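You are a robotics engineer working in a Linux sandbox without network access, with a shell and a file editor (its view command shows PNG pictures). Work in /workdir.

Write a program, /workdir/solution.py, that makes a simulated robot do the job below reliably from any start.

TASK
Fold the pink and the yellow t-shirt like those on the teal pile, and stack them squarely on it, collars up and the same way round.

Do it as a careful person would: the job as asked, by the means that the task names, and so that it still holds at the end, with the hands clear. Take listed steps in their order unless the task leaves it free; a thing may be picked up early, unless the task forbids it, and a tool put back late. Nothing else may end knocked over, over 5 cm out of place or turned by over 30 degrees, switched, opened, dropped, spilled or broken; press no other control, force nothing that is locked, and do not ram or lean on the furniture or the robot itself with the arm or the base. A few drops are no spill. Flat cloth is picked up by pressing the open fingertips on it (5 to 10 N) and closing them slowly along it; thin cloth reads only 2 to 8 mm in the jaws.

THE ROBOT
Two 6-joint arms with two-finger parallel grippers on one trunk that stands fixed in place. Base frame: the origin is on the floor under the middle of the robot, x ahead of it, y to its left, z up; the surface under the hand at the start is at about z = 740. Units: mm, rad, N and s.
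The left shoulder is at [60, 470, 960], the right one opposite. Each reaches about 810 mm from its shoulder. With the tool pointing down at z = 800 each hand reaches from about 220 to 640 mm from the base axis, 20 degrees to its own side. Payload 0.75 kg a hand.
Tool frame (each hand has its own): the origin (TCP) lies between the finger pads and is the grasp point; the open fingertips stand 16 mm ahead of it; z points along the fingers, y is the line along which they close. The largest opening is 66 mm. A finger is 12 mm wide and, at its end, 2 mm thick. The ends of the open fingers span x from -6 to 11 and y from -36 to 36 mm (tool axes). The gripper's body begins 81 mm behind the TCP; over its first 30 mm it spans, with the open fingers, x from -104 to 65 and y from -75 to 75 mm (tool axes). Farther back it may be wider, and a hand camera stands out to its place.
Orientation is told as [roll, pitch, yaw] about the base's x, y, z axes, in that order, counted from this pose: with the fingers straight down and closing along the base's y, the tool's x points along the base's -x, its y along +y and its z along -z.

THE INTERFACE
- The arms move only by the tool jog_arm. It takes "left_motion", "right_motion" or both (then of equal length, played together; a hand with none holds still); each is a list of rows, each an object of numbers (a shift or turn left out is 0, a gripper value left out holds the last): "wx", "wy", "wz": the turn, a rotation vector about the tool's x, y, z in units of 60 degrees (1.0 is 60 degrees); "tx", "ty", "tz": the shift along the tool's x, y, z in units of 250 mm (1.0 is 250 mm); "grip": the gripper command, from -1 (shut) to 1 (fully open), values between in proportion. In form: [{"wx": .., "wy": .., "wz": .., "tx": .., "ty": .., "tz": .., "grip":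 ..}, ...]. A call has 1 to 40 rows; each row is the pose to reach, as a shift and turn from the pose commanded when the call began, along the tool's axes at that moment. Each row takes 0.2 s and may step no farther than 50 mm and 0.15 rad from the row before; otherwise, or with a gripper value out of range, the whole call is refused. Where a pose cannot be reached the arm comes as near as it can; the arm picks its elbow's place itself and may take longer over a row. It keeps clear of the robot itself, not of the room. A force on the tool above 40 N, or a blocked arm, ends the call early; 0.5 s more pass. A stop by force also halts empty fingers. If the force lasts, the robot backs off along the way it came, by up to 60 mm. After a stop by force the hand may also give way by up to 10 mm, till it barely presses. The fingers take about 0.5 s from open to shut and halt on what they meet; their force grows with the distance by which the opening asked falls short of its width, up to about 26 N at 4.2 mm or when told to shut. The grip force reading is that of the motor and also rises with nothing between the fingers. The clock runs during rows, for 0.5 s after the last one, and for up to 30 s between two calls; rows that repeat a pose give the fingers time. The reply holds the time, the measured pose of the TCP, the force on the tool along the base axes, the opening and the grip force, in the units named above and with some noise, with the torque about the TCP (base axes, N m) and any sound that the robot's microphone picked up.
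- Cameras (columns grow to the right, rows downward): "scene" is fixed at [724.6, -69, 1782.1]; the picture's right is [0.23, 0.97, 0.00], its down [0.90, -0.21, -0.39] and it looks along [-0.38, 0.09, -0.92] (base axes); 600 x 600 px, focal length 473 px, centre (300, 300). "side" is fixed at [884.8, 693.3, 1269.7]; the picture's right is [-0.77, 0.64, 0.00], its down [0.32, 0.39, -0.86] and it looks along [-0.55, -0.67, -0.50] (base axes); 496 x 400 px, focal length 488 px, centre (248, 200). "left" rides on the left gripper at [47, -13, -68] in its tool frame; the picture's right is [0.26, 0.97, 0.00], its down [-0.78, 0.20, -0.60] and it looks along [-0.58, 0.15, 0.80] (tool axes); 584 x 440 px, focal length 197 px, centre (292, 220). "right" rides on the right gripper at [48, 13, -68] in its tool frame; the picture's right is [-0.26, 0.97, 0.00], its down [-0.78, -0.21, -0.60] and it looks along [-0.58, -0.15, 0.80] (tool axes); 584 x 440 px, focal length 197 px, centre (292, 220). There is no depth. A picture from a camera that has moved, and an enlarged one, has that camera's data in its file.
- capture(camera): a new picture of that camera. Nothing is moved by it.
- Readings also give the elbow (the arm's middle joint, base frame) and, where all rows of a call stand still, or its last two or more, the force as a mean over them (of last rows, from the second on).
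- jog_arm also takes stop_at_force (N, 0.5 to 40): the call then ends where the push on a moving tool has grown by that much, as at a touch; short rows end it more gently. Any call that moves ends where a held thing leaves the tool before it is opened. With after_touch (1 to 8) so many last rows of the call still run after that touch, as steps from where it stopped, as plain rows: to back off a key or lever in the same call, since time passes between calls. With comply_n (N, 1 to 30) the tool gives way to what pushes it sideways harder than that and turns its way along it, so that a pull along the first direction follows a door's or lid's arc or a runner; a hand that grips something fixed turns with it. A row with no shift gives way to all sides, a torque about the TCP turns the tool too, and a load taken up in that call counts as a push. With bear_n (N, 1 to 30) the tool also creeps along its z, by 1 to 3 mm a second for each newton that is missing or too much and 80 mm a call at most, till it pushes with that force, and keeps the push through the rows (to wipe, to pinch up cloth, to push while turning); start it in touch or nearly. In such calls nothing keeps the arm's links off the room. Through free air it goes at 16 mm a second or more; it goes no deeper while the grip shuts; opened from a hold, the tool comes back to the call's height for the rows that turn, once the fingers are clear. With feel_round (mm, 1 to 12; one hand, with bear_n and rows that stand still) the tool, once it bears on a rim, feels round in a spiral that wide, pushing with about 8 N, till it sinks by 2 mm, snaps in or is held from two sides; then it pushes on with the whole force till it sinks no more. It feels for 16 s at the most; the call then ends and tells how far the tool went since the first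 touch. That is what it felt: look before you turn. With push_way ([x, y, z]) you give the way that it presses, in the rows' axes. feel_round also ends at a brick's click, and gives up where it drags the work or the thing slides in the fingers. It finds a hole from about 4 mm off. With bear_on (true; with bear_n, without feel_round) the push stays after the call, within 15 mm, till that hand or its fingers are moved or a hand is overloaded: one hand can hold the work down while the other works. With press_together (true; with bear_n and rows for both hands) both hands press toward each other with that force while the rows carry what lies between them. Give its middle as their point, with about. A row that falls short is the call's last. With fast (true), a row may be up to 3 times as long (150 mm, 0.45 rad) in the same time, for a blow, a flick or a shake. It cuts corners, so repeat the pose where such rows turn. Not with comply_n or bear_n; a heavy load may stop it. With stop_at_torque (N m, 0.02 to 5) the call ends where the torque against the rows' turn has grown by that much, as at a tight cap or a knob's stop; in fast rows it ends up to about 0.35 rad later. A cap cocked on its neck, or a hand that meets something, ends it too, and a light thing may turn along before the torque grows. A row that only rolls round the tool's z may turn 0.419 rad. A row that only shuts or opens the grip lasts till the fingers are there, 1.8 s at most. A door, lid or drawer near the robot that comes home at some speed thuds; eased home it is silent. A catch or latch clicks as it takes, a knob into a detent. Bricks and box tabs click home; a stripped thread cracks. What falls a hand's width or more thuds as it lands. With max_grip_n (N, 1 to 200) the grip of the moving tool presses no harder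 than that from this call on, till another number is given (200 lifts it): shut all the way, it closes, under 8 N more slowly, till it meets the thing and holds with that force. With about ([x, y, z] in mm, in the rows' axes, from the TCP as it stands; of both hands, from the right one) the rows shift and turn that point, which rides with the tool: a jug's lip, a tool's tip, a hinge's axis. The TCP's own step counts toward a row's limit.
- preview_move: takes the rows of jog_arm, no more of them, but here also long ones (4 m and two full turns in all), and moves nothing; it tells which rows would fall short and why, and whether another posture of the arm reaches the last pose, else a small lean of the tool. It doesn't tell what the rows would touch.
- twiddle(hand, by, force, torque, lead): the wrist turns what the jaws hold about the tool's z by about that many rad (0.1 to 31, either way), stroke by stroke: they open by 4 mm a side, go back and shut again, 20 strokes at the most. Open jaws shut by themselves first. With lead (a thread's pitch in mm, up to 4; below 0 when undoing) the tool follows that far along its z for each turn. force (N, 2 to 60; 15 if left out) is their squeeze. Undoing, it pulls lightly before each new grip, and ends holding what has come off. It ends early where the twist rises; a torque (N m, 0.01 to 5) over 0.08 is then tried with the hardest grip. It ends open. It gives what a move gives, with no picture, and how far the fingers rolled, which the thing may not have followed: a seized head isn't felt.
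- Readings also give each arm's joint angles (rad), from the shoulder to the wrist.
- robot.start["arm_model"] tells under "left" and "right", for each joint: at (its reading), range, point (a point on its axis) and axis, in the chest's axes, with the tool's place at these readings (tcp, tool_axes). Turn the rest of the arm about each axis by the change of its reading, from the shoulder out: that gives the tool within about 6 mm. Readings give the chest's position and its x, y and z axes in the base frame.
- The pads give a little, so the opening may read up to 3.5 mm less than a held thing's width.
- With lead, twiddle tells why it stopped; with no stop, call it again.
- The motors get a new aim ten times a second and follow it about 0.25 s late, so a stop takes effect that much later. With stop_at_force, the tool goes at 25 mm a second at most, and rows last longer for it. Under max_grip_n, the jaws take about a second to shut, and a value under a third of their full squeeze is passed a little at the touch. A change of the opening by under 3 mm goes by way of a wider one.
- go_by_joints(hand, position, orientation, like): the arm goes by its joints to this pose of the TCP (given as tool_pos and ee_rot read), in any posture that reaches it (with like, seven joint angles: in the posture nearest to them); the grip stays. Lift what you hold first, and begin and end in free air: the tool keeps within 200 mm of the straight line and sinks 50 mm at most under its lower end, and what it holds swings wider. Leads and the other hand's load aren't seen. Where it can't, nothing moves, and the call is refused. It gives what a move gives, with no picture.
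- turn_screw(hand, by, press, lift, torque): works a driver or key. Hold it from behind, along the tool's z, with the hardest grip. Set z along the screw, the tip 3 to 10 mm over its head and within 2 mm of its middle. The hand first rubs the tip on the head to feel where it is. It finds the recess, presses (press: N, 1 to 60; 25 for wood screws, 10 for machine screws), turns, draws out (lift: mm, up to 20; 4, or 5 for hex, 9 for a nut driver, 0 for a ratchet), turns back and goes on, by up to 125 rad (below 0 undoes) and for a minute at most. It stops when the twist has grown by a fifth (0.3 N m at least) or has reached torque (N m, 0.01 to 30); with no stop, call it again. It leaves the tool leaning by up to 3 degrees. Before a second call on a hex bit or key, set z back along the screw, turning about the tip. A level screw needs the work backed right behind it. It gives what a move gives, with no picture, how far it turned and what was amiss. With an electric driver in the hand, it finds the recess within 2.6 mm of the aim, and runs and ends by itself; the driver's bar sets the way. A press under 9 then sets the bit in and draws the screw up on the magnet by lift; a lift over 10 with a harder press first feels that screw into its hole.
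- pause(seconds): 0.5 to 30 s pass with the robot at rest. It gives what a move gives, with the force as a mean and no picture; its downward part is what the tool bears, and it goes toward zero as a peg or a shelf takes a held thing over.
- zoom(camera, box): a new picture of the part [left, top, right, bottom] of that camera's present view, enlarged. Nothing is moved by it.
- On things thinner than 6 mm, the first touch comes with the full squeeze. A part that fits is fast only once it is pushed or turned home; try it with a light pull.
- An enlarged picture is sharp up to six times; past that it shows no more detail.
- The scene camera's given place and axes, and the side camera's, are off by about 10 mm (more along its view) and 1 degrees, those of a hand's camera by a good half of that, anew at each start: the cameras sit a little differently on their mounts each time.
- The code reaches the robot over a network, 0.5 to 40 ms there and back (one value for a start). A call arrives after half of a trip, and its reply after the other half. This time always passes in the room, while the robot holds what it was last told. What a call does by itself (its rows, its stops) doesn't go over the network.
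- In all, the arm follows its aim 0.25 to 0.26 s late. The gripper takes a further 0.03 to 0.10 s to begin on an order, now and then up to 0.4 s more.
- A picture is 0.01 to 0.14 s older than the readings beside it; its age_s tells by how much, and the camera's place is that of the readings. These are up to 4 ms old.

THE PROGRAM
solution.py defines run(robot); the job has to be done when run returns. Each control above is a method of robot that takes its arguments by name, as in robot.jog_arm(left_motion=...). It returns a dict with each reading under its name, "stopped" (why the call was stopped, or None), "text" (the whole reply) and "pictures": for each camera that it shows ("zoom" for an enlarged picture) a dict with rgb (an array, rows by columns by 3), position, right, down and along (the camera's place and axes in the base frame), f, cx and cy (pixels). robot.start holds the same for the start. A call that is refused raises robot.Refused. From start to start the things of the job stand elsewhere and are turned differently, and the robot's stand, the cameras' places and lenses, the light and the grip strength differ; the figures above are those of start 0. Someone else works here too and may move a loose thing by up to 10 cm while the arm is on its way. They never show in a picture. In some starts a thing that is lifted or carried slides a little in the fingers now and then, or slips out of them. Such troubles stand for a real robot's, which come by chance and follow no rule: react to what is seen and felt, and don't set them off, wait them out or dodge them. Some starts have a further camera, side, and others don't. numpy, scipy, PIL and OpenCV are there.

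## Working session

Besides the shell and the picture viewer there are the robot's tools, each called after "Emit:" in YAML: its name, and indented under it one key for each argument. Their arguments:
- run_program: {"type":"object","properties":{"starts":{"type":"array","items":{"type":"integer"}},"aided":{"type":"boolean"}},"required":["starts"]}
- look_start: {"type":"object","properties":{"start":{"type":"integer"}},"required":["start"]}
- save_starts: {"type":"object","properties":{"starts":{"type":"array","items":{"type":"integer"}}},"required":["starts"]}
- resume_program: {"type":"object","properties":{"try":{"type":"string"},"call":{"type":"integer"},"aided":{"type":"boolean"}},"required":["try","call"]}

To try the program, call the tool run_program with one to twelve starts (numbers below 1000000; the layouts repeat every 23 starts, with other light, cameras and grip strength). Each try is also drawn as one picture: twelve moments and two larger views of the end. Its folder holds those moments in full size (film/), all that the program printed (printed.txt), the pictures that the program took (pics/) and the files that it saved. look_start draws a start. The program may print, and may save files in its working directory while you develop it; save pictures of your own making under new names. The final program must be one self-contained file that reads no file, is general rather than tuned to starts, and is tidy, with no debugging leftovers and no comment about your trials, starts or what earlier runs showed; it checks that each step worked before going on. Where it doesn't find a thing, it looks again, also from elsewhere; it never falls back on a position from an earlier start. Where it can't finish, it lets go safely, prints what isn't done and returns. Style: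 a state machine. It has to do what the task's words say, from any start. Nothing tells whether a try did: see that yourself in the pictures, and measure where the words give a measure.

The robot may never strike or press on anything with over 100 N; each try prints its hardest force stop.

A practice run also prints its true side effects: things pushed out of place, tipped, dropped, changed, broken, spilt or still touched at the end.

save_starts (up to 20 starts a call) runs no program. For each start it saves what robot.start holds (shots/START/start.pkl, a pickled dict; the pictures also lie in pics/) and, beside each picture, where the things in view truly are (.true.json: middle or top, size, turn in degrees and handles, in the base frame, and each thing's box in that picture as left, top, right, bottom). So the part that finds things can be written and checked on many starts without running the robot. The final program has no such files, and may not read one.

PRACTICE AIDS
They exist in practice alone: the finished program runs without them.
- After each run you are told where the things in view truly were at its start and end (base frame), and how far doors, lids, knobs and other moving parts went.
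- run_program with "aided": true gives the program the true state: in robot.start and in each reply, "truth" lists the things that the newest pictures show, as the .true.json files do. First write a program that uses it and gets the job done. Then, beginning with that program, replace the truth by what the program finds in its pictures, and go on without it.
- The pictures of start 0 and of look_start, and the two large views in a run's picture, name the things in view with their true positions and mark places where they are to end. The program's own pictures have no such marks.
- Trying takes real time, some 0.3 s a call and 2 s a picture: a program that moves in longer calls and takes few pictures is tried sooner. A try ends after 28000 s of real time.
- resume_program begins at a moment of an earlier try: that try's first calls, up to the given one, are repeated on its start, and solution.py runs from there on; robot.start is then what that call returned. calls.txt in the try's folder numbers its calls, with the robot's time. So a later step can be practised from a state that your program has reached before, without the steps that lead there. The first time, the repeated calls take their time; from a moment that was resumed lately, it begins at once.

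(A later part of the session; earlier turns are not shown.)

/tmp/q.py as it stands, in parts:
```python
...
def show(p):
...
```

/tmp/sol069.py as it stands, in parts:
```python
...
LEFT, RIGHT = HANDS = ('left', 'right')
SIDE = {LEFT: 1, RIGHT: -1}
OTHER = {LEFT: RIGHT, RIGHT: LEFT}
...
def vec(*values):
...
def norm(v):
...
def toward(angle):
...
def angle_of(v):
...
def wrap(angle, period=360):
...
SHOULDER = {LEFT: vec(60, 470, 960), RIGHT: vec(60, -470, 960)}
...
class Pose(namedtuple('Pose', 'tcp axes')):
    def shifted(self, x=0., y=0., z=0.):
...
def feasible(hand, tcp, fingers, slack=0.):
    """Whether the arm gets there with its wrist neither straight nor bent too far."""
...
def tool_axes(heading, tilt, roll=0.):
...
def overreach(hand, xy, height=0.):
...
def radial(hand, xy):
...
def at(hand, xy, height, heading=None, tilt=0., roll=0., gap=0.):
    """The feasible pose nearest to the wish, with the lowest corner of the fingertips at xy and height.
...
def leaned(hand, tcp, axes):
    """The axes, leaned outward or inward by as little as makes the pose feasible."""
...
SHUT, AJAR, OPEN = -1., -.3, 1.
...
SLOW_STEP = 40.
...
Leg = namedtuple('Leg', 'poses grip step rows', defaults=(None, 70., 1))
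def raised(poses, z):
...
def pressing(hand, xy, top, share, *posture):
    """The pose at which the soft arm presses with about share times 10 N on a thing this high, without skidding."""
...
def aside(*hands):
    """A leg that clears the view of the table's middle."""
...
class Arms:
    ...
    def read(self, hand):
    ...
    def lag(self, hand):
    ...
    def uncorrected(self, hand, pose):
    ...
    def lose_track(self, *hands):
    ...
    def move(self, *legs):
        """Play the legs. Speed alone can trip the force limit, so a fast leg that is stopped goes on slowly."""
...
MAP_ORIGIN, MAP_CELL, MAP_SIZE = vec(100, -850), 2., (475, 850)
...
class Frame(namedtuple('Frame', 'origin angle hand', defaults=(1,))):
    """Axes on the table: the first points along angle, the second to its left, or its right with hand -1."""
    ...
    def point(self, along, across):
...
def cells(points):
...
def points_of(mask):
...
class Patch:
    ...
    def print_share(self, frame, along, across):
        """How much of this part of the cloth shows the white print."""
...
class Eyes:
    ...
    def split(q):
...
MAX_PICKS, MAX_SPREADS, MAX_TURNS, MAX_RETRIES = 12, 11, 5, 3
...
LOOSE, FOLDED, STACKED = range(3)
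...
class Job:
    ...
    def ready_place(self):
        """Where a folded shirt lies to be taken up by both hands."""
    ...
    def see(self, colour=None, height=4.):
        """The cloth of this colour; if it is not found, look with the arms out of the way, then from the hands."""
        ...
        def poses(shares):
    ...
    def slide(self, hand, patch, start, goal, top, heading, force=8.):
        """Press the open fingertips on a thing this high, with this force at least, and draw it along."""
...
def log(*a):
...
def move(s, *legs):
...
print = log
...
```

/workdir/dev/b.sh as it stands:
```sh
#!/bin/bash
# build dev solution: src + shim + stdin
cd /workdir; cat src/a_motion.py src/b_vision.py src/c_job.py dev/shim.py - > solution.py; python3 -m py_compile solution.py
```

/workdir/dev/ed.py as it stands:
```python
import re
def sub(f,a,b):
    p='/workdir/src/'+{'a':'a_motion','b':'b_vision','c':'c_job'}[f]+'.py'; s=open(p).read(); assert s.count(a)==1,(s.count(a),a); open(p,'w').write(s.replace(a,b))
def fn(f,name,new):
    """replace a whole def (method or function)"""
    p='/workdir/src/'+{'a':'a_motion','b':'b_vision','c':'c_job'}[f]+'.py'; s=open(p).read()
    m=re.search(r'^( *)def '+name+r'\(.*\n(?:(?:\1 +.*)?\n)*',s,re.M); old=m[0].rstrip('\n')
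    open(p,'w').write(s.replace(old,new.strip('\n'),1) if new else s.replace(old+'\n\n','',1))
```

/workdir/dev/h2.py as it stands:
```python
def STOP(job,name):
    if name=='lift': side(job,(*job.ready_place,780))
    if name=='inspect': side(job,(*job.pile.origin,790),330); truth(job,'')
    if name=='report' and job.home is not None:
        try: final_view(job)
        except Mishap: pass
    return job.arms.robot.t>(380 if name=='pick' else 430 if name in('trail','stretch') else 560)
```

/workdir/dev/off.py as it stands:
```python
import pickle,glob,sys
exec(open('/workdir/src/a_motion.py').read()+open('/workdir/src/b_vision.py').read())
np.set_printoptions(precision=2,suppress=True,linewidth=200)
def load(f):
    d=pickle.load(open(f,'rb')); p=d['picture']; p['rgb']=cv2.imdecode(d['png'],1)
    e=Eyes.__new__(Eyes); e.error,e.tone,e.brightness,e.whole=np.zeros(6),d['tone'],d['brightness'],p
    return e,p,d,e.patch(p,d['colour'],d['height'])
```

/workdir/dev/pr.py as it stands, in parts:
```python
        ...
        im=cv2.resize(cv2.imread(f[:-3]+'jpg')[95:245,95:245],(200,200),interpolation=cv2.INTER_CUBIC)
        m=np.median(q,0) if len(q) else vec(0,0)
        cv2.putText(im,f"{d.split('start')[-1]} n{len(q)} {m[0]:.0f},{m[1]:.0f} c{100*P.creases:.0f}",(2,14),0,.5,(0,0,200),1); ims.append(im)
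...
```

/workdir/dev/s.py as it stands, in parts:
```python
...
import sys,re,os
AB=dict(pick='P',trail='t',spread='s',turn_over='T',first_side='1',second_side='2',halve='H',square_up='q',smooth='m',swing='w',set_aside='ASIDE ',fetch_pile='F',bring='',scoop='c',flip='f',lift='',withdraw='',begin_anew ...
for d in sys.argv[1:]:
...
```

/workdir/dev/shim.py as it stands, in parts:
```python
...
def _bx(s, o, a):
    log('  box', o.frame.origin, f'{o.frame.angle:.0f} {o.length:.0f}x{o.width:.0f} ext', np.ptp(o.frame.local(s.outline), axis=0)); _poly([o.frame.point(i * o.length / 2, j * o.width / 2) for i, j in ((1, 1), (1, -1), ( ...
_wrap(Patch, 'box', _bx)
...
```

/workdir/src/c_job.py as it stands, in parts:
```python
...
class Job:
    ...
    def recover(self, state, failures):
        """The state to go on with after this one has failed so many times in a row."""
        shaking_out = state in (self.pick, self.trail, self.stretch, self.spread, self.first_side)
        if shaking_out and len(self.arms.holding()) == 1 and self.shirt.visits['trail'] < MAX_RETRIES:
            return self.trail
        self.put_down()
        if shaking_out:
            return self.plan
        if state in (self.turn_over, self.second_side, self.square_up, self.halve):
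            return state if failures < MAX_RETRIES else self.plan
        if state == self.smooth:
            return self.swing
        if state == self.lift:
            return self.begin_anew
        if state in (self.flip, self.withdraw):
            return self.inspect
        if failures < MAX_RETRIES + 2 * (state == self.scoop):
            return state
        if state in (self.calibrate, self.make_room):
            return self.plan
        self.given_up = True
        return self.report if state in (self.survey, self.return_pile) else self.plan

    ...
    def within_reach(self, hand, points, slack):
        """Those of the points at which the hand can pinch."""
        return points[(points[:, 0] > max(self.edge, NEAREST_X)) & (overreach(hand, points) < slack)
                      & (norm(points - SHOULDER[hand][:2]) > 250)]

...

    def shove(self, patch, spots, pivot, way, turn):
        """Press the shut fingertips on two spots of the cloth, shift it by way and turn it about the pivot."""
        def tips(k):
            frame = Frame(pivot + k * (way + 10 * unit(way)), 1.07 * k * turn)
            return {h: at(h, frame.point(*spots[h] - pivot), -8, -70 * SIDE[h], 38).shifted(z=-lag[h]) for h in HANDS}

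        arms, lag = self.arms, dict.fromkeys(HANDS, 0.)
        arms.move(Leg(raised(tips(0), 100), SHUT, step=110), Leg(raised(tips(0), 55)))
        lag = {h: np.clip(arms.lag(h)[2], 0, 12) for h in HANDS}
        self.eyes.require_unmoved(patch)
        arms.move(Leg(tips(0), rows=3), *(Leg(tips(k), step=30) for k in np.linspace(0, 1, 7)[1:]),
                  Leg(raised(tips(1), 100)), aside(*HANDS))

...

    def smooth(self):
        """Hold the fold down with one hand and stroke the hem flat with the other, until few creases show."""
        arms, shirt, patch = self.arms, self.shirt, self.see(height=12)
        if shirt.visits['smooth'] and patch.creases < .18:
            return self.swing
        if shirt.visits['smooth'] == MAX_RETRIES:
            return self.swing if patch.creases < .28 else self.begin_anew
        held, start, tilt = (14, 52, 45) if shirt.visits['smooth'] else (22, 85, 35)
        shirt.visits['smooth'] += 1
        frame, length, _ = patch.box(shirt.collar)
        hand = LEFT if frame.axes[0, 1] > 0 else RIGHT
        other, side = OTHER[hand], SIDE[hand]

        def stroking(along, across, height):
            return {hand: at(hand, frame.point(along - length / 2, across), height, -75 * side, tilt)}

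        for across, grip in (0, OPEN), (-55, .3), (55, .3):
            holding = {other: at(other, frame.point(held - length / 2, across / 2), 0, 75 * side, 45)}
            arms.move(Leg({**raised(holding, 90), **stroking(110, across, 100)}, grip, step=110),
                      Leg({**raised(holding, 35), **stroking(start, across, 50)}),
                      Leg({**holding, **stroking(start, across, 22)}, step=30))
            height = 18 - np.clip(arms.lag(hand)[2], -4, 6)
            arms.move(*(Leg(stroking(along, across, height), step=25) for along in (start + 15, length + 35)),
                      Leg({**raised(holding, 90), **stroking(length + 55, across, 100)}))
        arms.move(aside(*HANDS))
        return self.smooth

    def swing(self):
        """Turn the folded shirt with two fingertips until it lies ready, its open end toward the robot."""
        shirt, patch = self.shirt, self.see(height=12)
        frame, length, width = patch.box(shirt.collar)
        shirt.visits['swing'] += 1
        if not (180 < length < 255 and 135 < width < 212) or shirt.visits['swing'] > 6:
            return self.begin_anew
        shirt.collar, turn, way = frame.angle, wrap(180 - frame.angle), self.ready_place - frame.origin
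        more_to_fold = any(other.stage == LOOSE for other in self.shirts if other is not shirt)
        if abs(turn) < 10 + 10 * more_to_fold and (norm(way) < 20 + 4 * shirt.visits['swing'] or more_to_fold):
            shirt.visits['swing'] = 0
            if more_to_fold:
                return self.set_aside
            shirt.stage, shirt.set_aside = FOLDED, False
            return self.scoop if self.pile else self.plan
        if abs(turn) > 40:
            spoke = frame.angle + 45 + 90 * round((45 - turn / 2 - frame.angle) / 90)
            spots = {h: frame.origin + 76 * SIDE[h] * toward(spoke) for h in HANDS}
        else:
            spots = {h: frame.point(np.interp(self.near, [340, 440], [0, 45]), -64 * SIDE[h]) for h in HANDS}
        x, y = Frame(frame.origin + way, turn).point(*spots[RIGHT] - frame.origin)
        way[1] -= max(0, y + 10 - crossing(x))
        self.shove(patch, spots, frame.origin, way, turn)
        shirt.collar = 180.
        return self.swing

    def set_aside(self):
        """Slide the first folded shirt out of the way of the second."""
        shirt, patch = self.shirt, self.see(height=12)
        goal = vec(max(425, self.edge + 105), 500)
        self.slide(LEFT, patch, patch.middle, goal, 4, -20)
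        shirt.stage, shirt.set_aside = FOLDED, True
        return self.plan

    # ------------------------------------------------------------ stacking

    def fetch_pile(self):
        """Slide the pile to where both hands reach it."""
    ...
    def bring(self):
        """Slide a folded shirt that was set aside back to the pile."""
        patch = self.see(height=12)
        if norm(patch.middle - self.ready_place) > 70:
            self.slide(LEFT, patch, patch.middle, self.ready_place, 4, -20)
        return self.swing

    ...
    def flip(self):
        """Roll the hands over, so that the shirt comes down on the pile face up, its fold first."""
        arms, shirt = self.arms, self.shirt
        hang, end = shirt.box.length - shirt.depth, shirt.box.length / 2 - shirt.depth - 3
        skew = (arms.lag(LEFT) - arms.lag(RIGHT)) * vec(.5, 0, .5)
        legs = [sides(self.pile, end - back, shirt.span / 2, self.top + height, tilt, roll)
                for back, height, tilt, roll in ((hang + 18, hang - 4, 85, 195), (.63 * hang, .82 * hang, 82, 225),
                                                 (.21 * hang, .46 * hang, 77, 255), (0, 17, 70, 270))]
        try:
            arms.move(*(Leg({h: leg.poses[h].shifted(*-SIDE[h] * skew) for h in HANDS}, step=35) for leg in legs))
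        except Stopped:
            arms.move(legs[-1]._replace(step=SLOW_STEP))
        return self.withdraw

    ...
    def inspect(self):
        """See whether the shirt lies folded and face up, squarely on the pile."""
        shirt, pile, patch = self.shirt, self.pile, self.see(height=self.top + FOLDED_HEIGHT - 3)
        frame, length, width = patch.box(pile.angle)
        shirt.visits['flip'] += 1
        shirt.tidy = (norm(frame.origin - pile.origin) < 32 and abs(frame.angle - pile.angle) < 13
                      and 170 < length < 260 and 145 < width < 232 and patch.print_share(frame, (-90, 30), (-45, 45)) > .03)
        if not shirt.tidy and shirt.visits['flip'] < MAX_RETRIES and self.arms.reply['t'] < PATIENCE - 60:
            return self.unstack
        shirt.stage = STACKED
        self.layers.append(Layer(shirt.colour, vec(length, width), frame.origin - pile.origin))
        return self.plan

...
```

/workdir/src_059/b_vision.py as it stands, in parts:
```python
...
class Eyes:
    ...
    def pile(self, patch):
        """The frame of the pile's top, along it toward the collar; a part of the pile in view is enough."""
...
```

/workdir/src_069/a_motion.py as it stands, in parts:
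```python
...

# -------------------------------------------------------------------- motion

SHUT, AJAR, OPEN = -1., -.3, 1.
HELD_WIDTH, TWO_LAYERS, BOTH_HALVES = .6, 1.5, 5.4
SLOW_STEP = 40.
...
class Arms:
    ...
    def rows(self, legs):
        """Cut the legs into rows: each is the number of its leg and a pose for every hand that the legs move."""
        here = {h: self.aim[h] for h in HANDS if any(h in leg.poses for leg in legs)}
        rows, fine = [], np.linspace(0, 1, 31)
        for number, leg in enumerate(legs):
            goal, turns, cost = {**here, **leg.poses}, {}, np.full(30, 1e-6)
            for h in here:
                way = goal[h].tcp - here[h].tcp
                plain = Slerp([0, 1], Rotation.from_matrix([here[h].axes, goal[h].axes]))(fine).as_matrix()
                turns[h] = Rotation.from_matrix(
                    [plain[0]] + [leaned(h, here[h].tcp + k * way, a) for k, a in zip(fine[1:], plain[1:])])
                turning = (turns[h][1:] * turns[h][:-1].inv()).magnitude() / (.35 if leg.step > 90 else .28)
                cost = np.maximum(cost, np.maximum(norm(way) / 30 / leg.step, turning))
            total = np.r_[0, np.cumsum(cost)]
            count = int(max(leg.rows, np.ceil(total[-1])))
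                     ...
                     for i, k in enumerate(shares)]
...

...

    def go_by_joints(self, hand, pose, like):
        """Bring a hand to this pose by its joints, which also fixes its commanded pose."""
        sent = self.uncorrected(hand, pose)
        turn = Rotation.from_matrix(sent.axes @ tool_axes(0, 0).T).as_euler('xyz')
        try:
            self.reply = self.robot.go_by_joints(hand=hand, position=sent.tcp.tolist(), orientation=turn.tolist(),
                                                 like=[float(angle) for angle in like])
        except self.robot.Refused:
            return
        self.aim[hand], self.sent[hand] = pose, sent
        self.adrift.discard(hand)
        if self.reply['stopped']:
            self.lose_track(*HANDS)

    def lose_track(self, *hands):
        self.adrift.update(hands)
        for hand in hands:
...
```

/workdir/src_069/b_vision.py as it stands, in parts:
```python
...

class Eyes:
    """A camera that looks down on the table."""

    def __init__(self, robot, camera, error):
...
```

View /workdir/view/t.png

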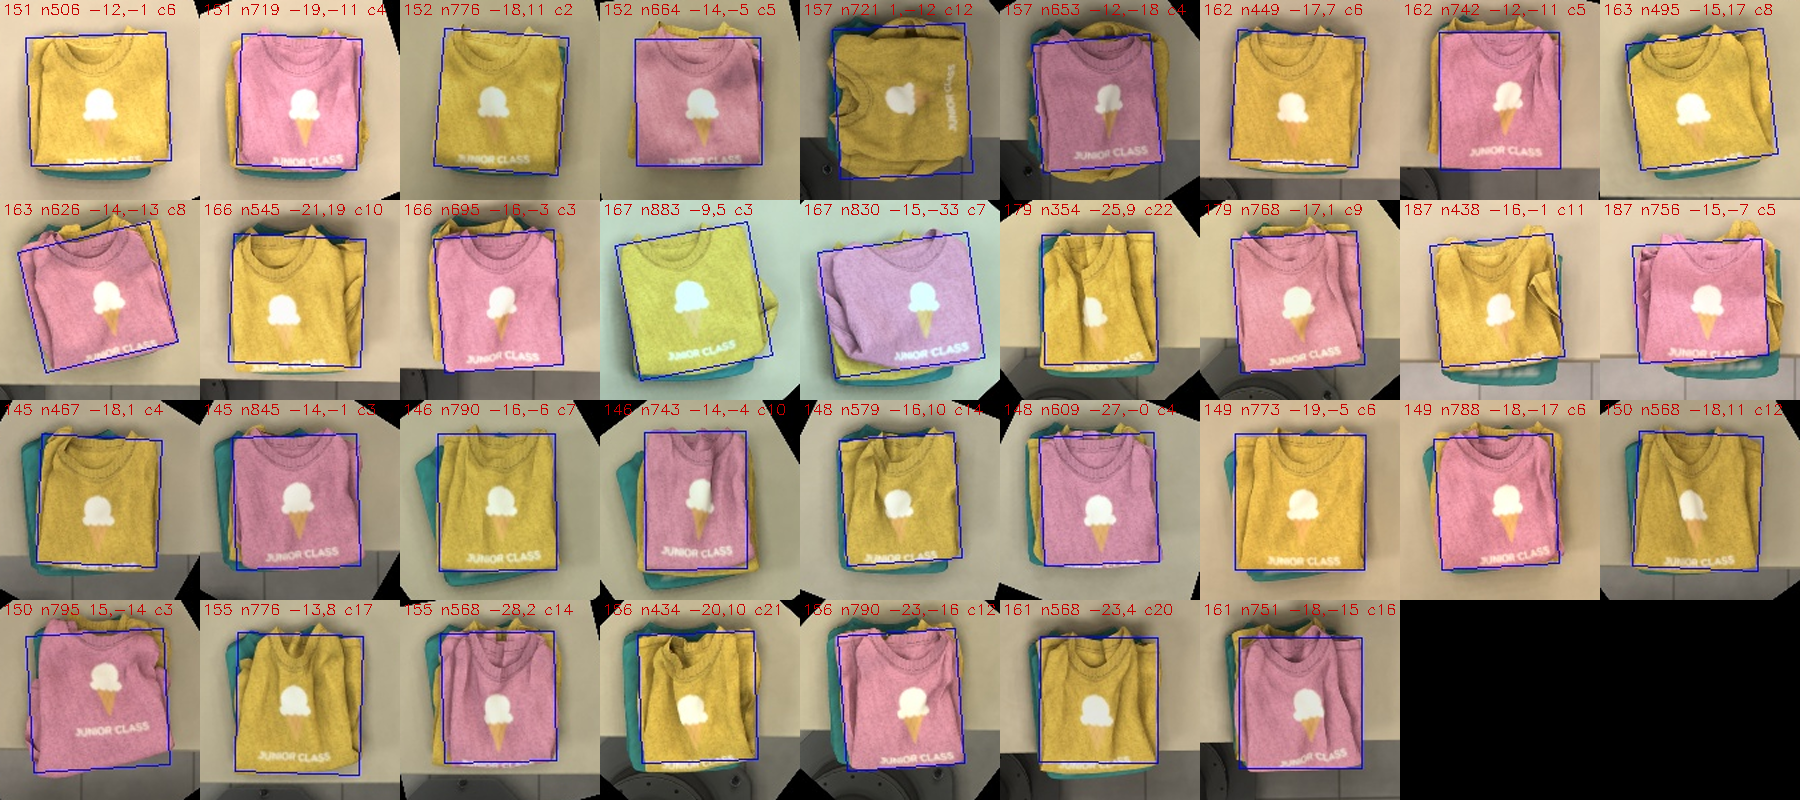

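```bash
cd /workdir && python3 - <<'E'
exec(open('dev/ed.py').read())
sub('a','''

# -------------------------------------------------------------------- motion
''','''

def reachable(hand, pose):
    """The pose, drawn toward the shoulder until some lean makes it feasible."""
    for _ in range(20):
        if feasible(hand, pose.tcp, leaned(hand, *pose)[:, 2]):
            break
        pose = pose.shifted(*-3 * toward(radial(hand, pose.tcp[:2])))
    return pose


def against_sag(hand, pose):
    """The pose, raised by as much as the soft arm hangs under its own weight."""
    pivot = SHOULDER[hand] + vec(60, -60 * SIDE[hand], 120)
    turn = Rotation.from_rotvec(-.0155 * vec(SIDE[hand], 1, 0)).as_matrix()
    return Pose(pivot + turn @ (pose.tcp - pivot), turn @ pose.axes)


# -------------------------------------------------------------------- motion
''')
sub('a','''            goal, turns, cost = {**here, **leg.poses}, {}, np.full(30, 1e-6)
''','''            goal = {**here, **{h: reachable(h, pose) for h, pose in leg.poses.items()}}
            turns, cost = {}, np.full(30, 1e-6)
''')
fn('a','go_by_joints','''
    def go_by_joints(self, hand, pose, like):
        """Bring a hand to this pose by its joints, which also fixes its commanded pose."""
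        sent = self.uncorrected(hand, pose)
        tcp, axes = against_sag(hand, sent)
        turn = Rotation.from_matrix(axes @ tool_axes(0, 0).T).as_euler('xyz')
        try:
            self.reply = self.robot.go_by_joints(hand=hand, position=tcp.tolist(), orientation=turn.tolist(),
                                                 like=[float(angle) for angle in like])
        except self.robot.Refused:
            return
        self.aim[hand], self.sent[hand] = pose, sent
        self.adrift.discard(hand)
        if self.reply['stopped']:
            self.lose_track(*HANDS)
''')
sub('b','''

class Eyes:''','''
    def print_is_upright(self, angle):
        """Whether the print shows, its slim lower part pointing no other way than away from a collar at this angle."""
        marks = points_of(self.printed)
        if len(marks) < 100:
            return False
        density = cv2.GaussianBlur(self.printed.astype(np.float32), (0, 0), 12 / MAP_CELL)
        upward = marks[density[cells(marks)].argmax()] - marks.mean(0)
        return norm(upward) < 15 or abs(wrap(angle_of(upward) - angle)) < 55


class Eyes:''')
E
sed -i 's/m=np.median(q,0) if len(q) else vec(0,0)/marks=points_of(P.printed); den=cv2.GaussianBlur(P.printed.astype(np.float32),(0,0),6); u=marks[den[cells(marks)].argmax()]-marks.mean(0); m=(norm(u),angle_of(u)); print(d[-3:],"%.0f@%.0f"%m,int(P.print_is_upright(0)),end=" | ")/' dev/pr.py; python3 dev/pr.py runs/069* runs/065* runs/063*
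```

```text
151 1@32 1 | 151 18@16 1 | 152 34@2 1 | 152 16@6 1 | 157 27@90 0 | 157 30@4 1 | 162 1@-16 1 | 162 28@-3 1 | 163 1@64 1 | 163 10@11 1 | 166 2@7 1 | 166 30@1 1 | 167 28@14 1 | 167 27@10 1 | 179 2@18 1 | 179 26@9 1 | 187 0@27 1 | 187 19@-13 1 | 145 0@125 1 | 145 23@3 1 | 146 35@5 1 | 146 28@-1 1 | 148 24@-14 1 | 148 5@6 1 | 149 32@0 1 | 149 23@13 1 | 150 24@-4 1 | 150 24@7 1 | 155 34@1 1 | 155 5@-1 1 | 156 1@37 1 | 156 22@6 1 | 161 2@-17 1 | 161 19@14 1 | 128 1@-12 1 | 128 23@2 1 | 129 26@-19 1 | 129 25@-1 1 | 130 38@3 1 | 131 33@3 1 | 131 26@11 1 | 134 33@-0 1 | 136 1@96 1 | 136 24@6 1 | 144 2@61 1 | 144 22@2 1 | 
```

```bash
cd /workdir && python3 - <<'E'
exec(open('dev/ed.py').read())
fn('c','smooth','''
    def smooth(self):
        """Hold the fold down with one hand and stroke the hem flat with the other, until few creases show."""
        arms, shirt, patch = self.arms, self.shirt, self.see(height=12)
        if abs(patch.middle[1]) > 130:
            self.slide_in(patch, 0)
            patch = self.see(height=12)
        held, start, tilt = (20, 62, 45) if shirt.visits['smooth'] else (24, 85, 35)
        shirt.visits['smooth'] += 1
        frame, length, _ = patch.box(shirt.collar)
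        hand = LEFT if frame.axes[0, 1] > 0 else RIGHT
        other, side = OTHER[hand], SIDE[hand]

        def holding(across, share):
            return {other: pressing(other, frame.point(held - length / 2, .85 * across), 4, share, 75 * side, 45)}

        def stroking(along, across, height):
            return {hand: at(hand, frame.point(along - length / 2, across), height, -75 * side, tilt)}

        for across, grip in (0, OPEN), (-55, .3), (55, .3):
            touching = holding(across, .1)
            arms.move(Leg({**raised(touching, 90), **stroking(110, across, 100)}, grip, step=110),
                      Leg({**raised(touching, 35), **stroking(start, across, 50)}), Leg(touching, step=SLOW_STEP),
                      Leg({**holding(across, 1), **stroking(start, across, 22)}, step=30))
            height = 18 - np.clip(arms.lag(hand)[2], -7, 6)
            arms.move(*(Leg(stroking(along, across, height), step=25) for along in (start + 15, length + 35)),
                      Leg(stroking(length + 50, across, 70)), Leg(raised(touching, 90)))
        arms.move(aside(*HANDS))
        after = self.see(height=12)
        slid, box = norm(after.middle - patch.middle) > 45, after.box(frame.angle)
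        shirt.collar = box.frame.angle
        if slid and box.width > box.length + 5:
            shirt.collar += np.copysign(90, frame.angle - box.frame.angle)
        if (slid or after.creases > .22) and shirt.visits['smooth'] < MAX_RETRIES:
            return self.smooth
        return self.swing if after.creases < .3 else self.begin_anew
''')
sub('c','''        if state == self.smooth:
            return self.swing
''','''        if state == self.smooth:
            return state if failures < MAX_RETRIES else self.swing
''')
sub('c','''    def shove(self,''','''    def slide_in(self, patch, y):
        """Slide a folded shirt to this y, with the hand on whose side it lies."""
        hand = LEFT if patch.middle[1] > 0 else RIGHT
        self.slide(hand, patch, patch.middle, vec(self.ready_place[0], y), 4, -20 * SIDE[hand])

    def shove(self,''')
sub('c','''        x, y = Frame(frame.origin + way, turn).point(*spots[RIGHT] - frame.origin)
''','''        if max(overreach(h, spots[h]) for h in HANDS) > 15:
            self.slide_in(patch, np.clip(frame.origin[1], 0, self.ready_place[1] - (70 if abs(turn) > 40 else 10)))
            return self.swing
        x, y = Frame(frame.origin + way, turn).point(*spots[RIGHT] - frame.origin)
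''')
sub('c','''            self.slide(LEFT, patch, patch.middle, self.ready_place, 4, -20)
''','''            self.slide_in(patch, self.ready_place[1])
''')
fn('c','set_aside','''
    def set_aside(self):
        """Slide the first folded shirt out of the way of the second."""
        shirt, patch = self.shirt, self.see(height=12)
        shirt.visits['aside'] += 1
        if patch.middle[1] < 420 and shirt.visits['aside'] <= MAX_RETRIES:
            self.slide(LEFT, patch, patch.middle, vec(max(425, self.edge + 105), 500), 4, -20)
            return self.set_aside
        shirt.stage, shirt.set_aside = FOLDED, True
        return self.plan
''')
sub('c','SHOULDER[hand][:2]) > 250)]','SHOULDER[hand][:2]) > 295)]')
sub('c','shirt.depth - 3\n','shirt.depth - 8\n')
sub('c','patch.print_share(frame, (-90, 30), (-45, 45)) > .03)','patch.print_is_upright(pile.angle))')
E
grep -c "Moved\|has been moved" runs/06[0-9]*/log.txt | grep -v ":0"; grep -h "has been moved" runs/0[56]*/log.txt | sort | uniq -c; cat dev/smoke.sh; dev/smoke.sh 2>&1 | tail -30 | cut -c1-250
```

```text
      1 pick: the shirt has been moved
#!/bin/bash
cd /workdir
for t in "fold 1" "smoke 1" "end 3" "end 1"; do set -- $t; dev/b.sh < dev/h_$1.py && python3 dev/fake.py $2; grep -A14 Traceback /tmp/fake/log.txt; echo "$t: $(grep -E '^STATE' /tmp/fake/log.txt | cut -d' ' -f2 | awk '!s[$0]++' | tr '\n' ' ')"; grep -E '^[a-z_]+: ' /tmp/fake/log.txt | cut -c1-90 | sort -u; done
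fold 1: survey turn_over first_side second_side square_up halve smooth 
smoke 1: survey plan pick trail stretch spread turn_over 
spread: no side of the shirt was found
trail: the trailing end is out of reach
end 3: survey fetch_pile set_aside swing plan bring scoop lift flip withdraw inspect unstack begin_anew return_pile pick trail 
trail: the trailing end is out of reach
end 1: survey fetch_pile set_aside swing plan bring scoop lift flip withdraw inspect unstack begin_anew return_pile pick trail 
trail: the trailing end is out of reach
```

```bash
cd /workdir && cat > dev/hv2.py <<'E'
import sys,re
for d in sys.argv[1:]:
    for b in open(d+'/log.txt').read().split('STATE '):
        if not b.startswith('halve'): continue
        o=[]
        for l in b.split('\n'):
            m=re.findall(r'[lr]:\[([^\]]*)\] e\[([^\]]*)\] Fz(\S+) w(\S+)',l)
            if m and .5<float(m[0][3])<20: o.append(f"{m[0][3]}/{m[1][3]}(F{m[0][2]}/{m[1][2]})"+('!' if 'stopped' in l or 'reach' in l else ''))
        print(d[-3:],re.search(r'box (.*) ext',b)[1],' '.join(o))
E
python3 dev/hv2.py runs/069*; rm -f view/t.png;  python3 - <<'E'
import glob,re,cv2,numpy as np
ims=[]
for d in sorted(glob.glob('/workdir/runs/069*')):
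    fs=sorted(glob.glob(d+'/v*.jpg'),key=lambda f:int(re.search(r'/v(\d+)',f)[1]))
    for i,f in enumerate(fs):
        if 'halve' in f and 'halve' in fs[i+1] and d[-3:] in('181','188','187','167','170'):
            for g,c in zip(fs[i:i+3],(40,40,85)):
                im=cv2.resize(cv2.imread(g)[c:340-c,c:340-c],(250,250),interpolation=cv2.INTER_CUBIC); cv2.putText(im,d[-3:],(2,14),0,.5,(0,0,200),1); ims.append(im)
cols=6; ims+=[np.zeros((250,250,3),np.uint8)]*(-len(ims)%cols)
cv2.imwrite('/workdir/view/t.png',np.vstack([np.hstack(ims[i:i+cols]) for i in range(0,len(ims),cols)]))
E
```

```text
151 [408. -18.] 269 412x169 3.9/4.9(F12/13) 3.9/5.2(F-6/-5) 3.9/5.2(F-5/4)
151 [410.   2.] 448 408x177 4.6/5.0(F14/6) 4.1/4.6(F-6/-4) 4.1/4.6(F5/-6)
152 [408. -12.] 269 416x171 3.0/3.5(F9/16) 3.0/3.0(F-5/-6) 2.8/3.0(F-6/5)
152 [403.  12.] 449 418x174 4.6/3.2(F15/9) 4.2/3.0(F-5/-5) 4.2/3.0(F5/-5)
157 [475.  11.] 267 401x164 4.9/4.4(F5/14) 5.0/4.3(F-3/-6) 5.0/4.3(F-5/4)
157 [476. -14.] 450 400x169 3.2/4.9(F13/7) 3.3/4.6(F-6/-3) 3.3/4.6(F5/-6)
162 [428. -10.] 268 411x174 7.2/3.5(F10/18) 3.7/2.9(F-4/-6) 3.7/2.9(F-4/4)
162 [429.  10.] 448 403x173 2.8/3.6(F14/5) 2.7/3.6(F-5/-3) 2.7/3.6(F4/-6)
163 [429.  -3.] 270 413x170 6.5/3.4(F12/13) 6.3/3.3(F-3/-6) 6.4/3.3(F-5/4)
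163 [432.   8.] 450 417x169 4.1/6.2(F14/7) 4.2/3.5(F-6/-6) 4.2/3.5(F4/-6)
166 [425. -19.] 266 405x164 4.9/5.9(F11/14) 4.5/6.0(F-6/-6) 4.5/6.0(F-4/5)
166 [423.   7.] 452 413x164 4.6/6.0(F15/6) 4.5/4.8(F-7/-4) 4.5/4.6(F6/-5)
167 [420. -14.] 266 405x179 3.8/4.8(F10/16) 3.7/4.4(F-6/-6) 3.7/4.4(F-5/3)
167 [414.  20.] 449 406x174 4.6/7.8(F21/10)! 4.7/6.7(F-5/-4) 4.7/6.6(F7/0)
170 [462.  -1.] 268 408x166 3.6/10.0(F-1/-1)! 3.3/4.1(F4/14) 3.3/4.1(F-3/-5) 3.3/4.1(F-4/4)
170 [447. -20.] 452 407x170 5.0/4.3(F19/12) 4.6/4.3(F-5/-3) 4.5/4.3(F10/-2)
179 [517.  38.] 271 409x169 7.0/2.6(F9/11) 5.9/2.6(F-1/-6) 6.0/2.6(F-6/4)
179 [527. -50.] 449 420x160 3.5/5.1(F12/7) 3.5/5.0(F-6/-4) 3.6/5.0(F5/-5)
181 [552.  65.] 273 411x168 6.5/3.6(F12/14) 6.1/3.6(F-5/-6) 6.0/3.6(F-5/4)
187 [567.  77.] 273 414x174 6.6/2.3(F9/8) 5.2/2.3(F-6/-6) 5.1/2.3(F-5/3)
187 [563. -56.] 453 411x177 3.3/3.8(F11/6) 2.7/3.9(F-5/-6) 2.6/3.9(F4/-6)
188 [548.  60.] 270 410x162 3.9/7.2(F10/11) 3.8/5.9(F-5/-5) 3.8/5.1(F-5/3)
188 [568. -69.] 448 393x169 3.4/2.4(F8/6) 3.4/2.3(F-5/-6) 3.3/2.3(F-8/-6)
```

View /workdir/view/t.png

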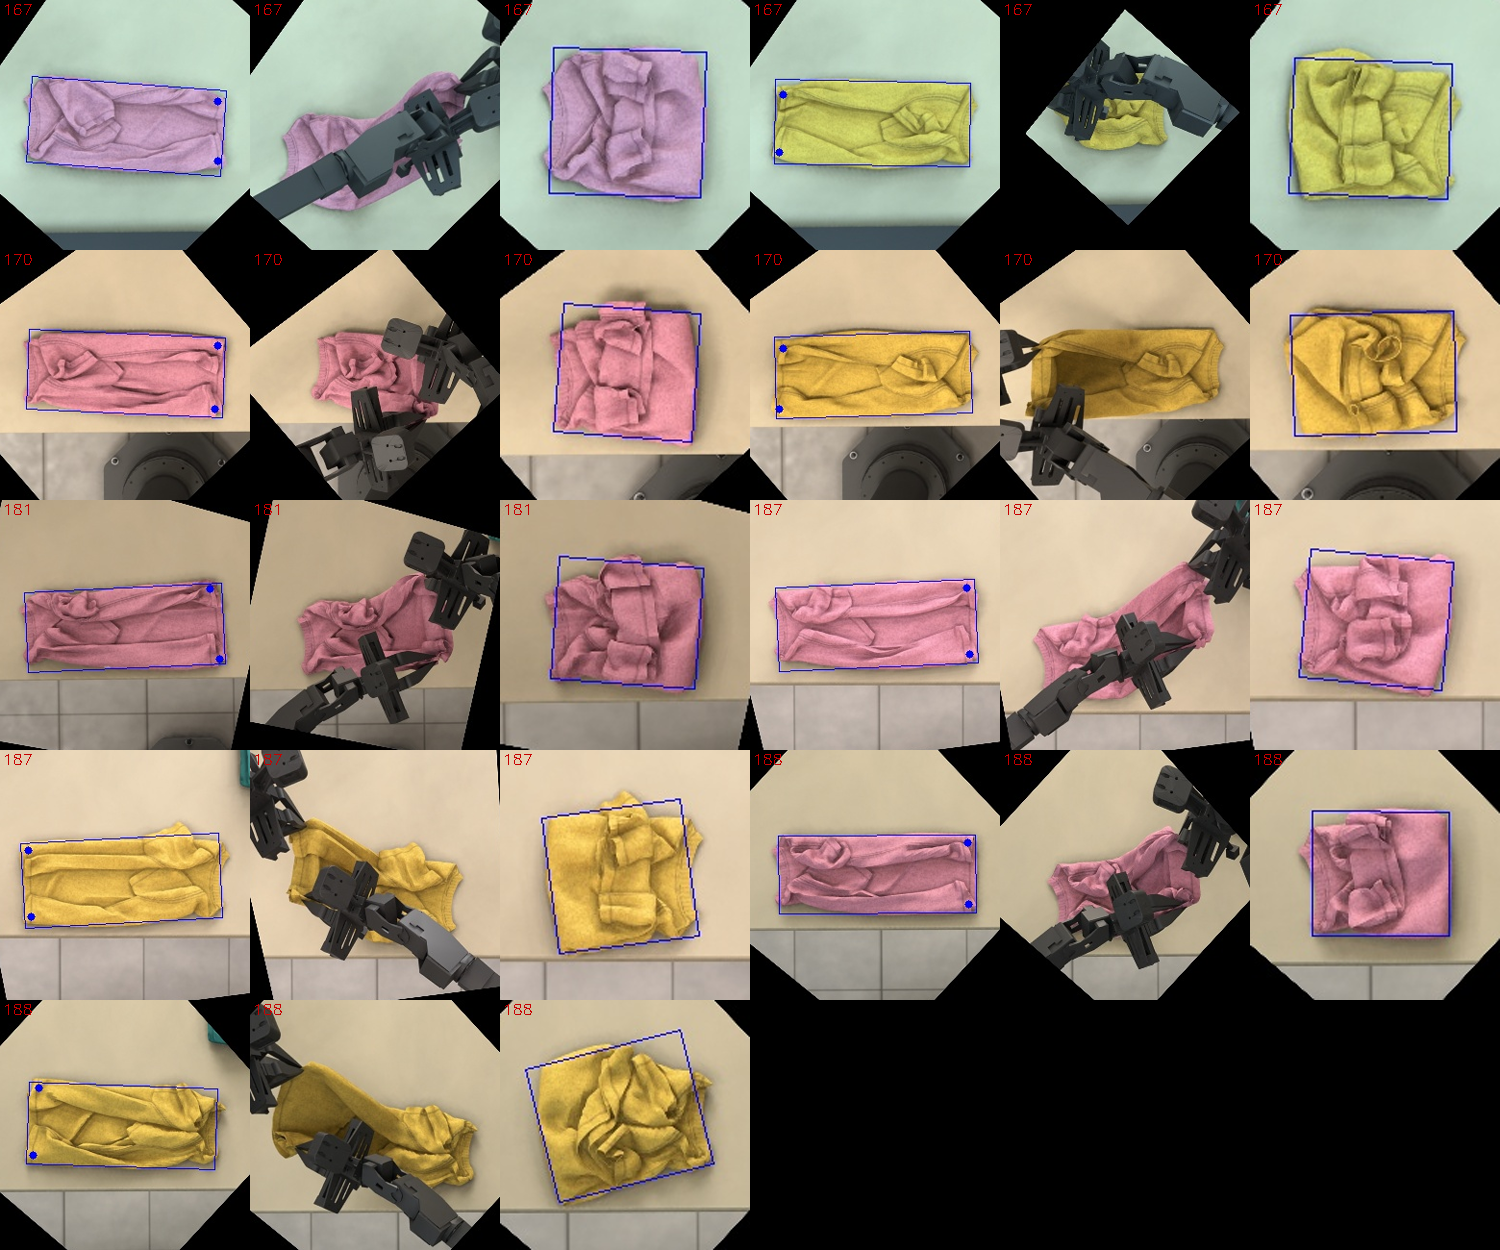

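```bash
cd /workdir && sed -i "s/380 if name=='pick' else 430 if name in('trail','stretch') else 560/420 if name=='pick' else 500 if name in('trail','stretch') else 720/" dev/h2.py && sed -i "s/log('  box', o.frame.origin, f'{o.frame.angle:.0f} {o.length:.0f}x{o.width:.0f} ext', np.ptp(o.frame.local(s.outline), axis=0))/log('  box', o.frame.origin, f'{o.frame.angle:.0f} {o.length:.0f}x{o.width:.0f} ext', np.ptp(o.frame.local(s.outline), axis=0), f'c{100*s.creases:.0f}')/" dev/shim.py && dev/b.sh < dev/h2.py && rm -rf src_071 && cp -r src src_071
```

```text
(no output)
```

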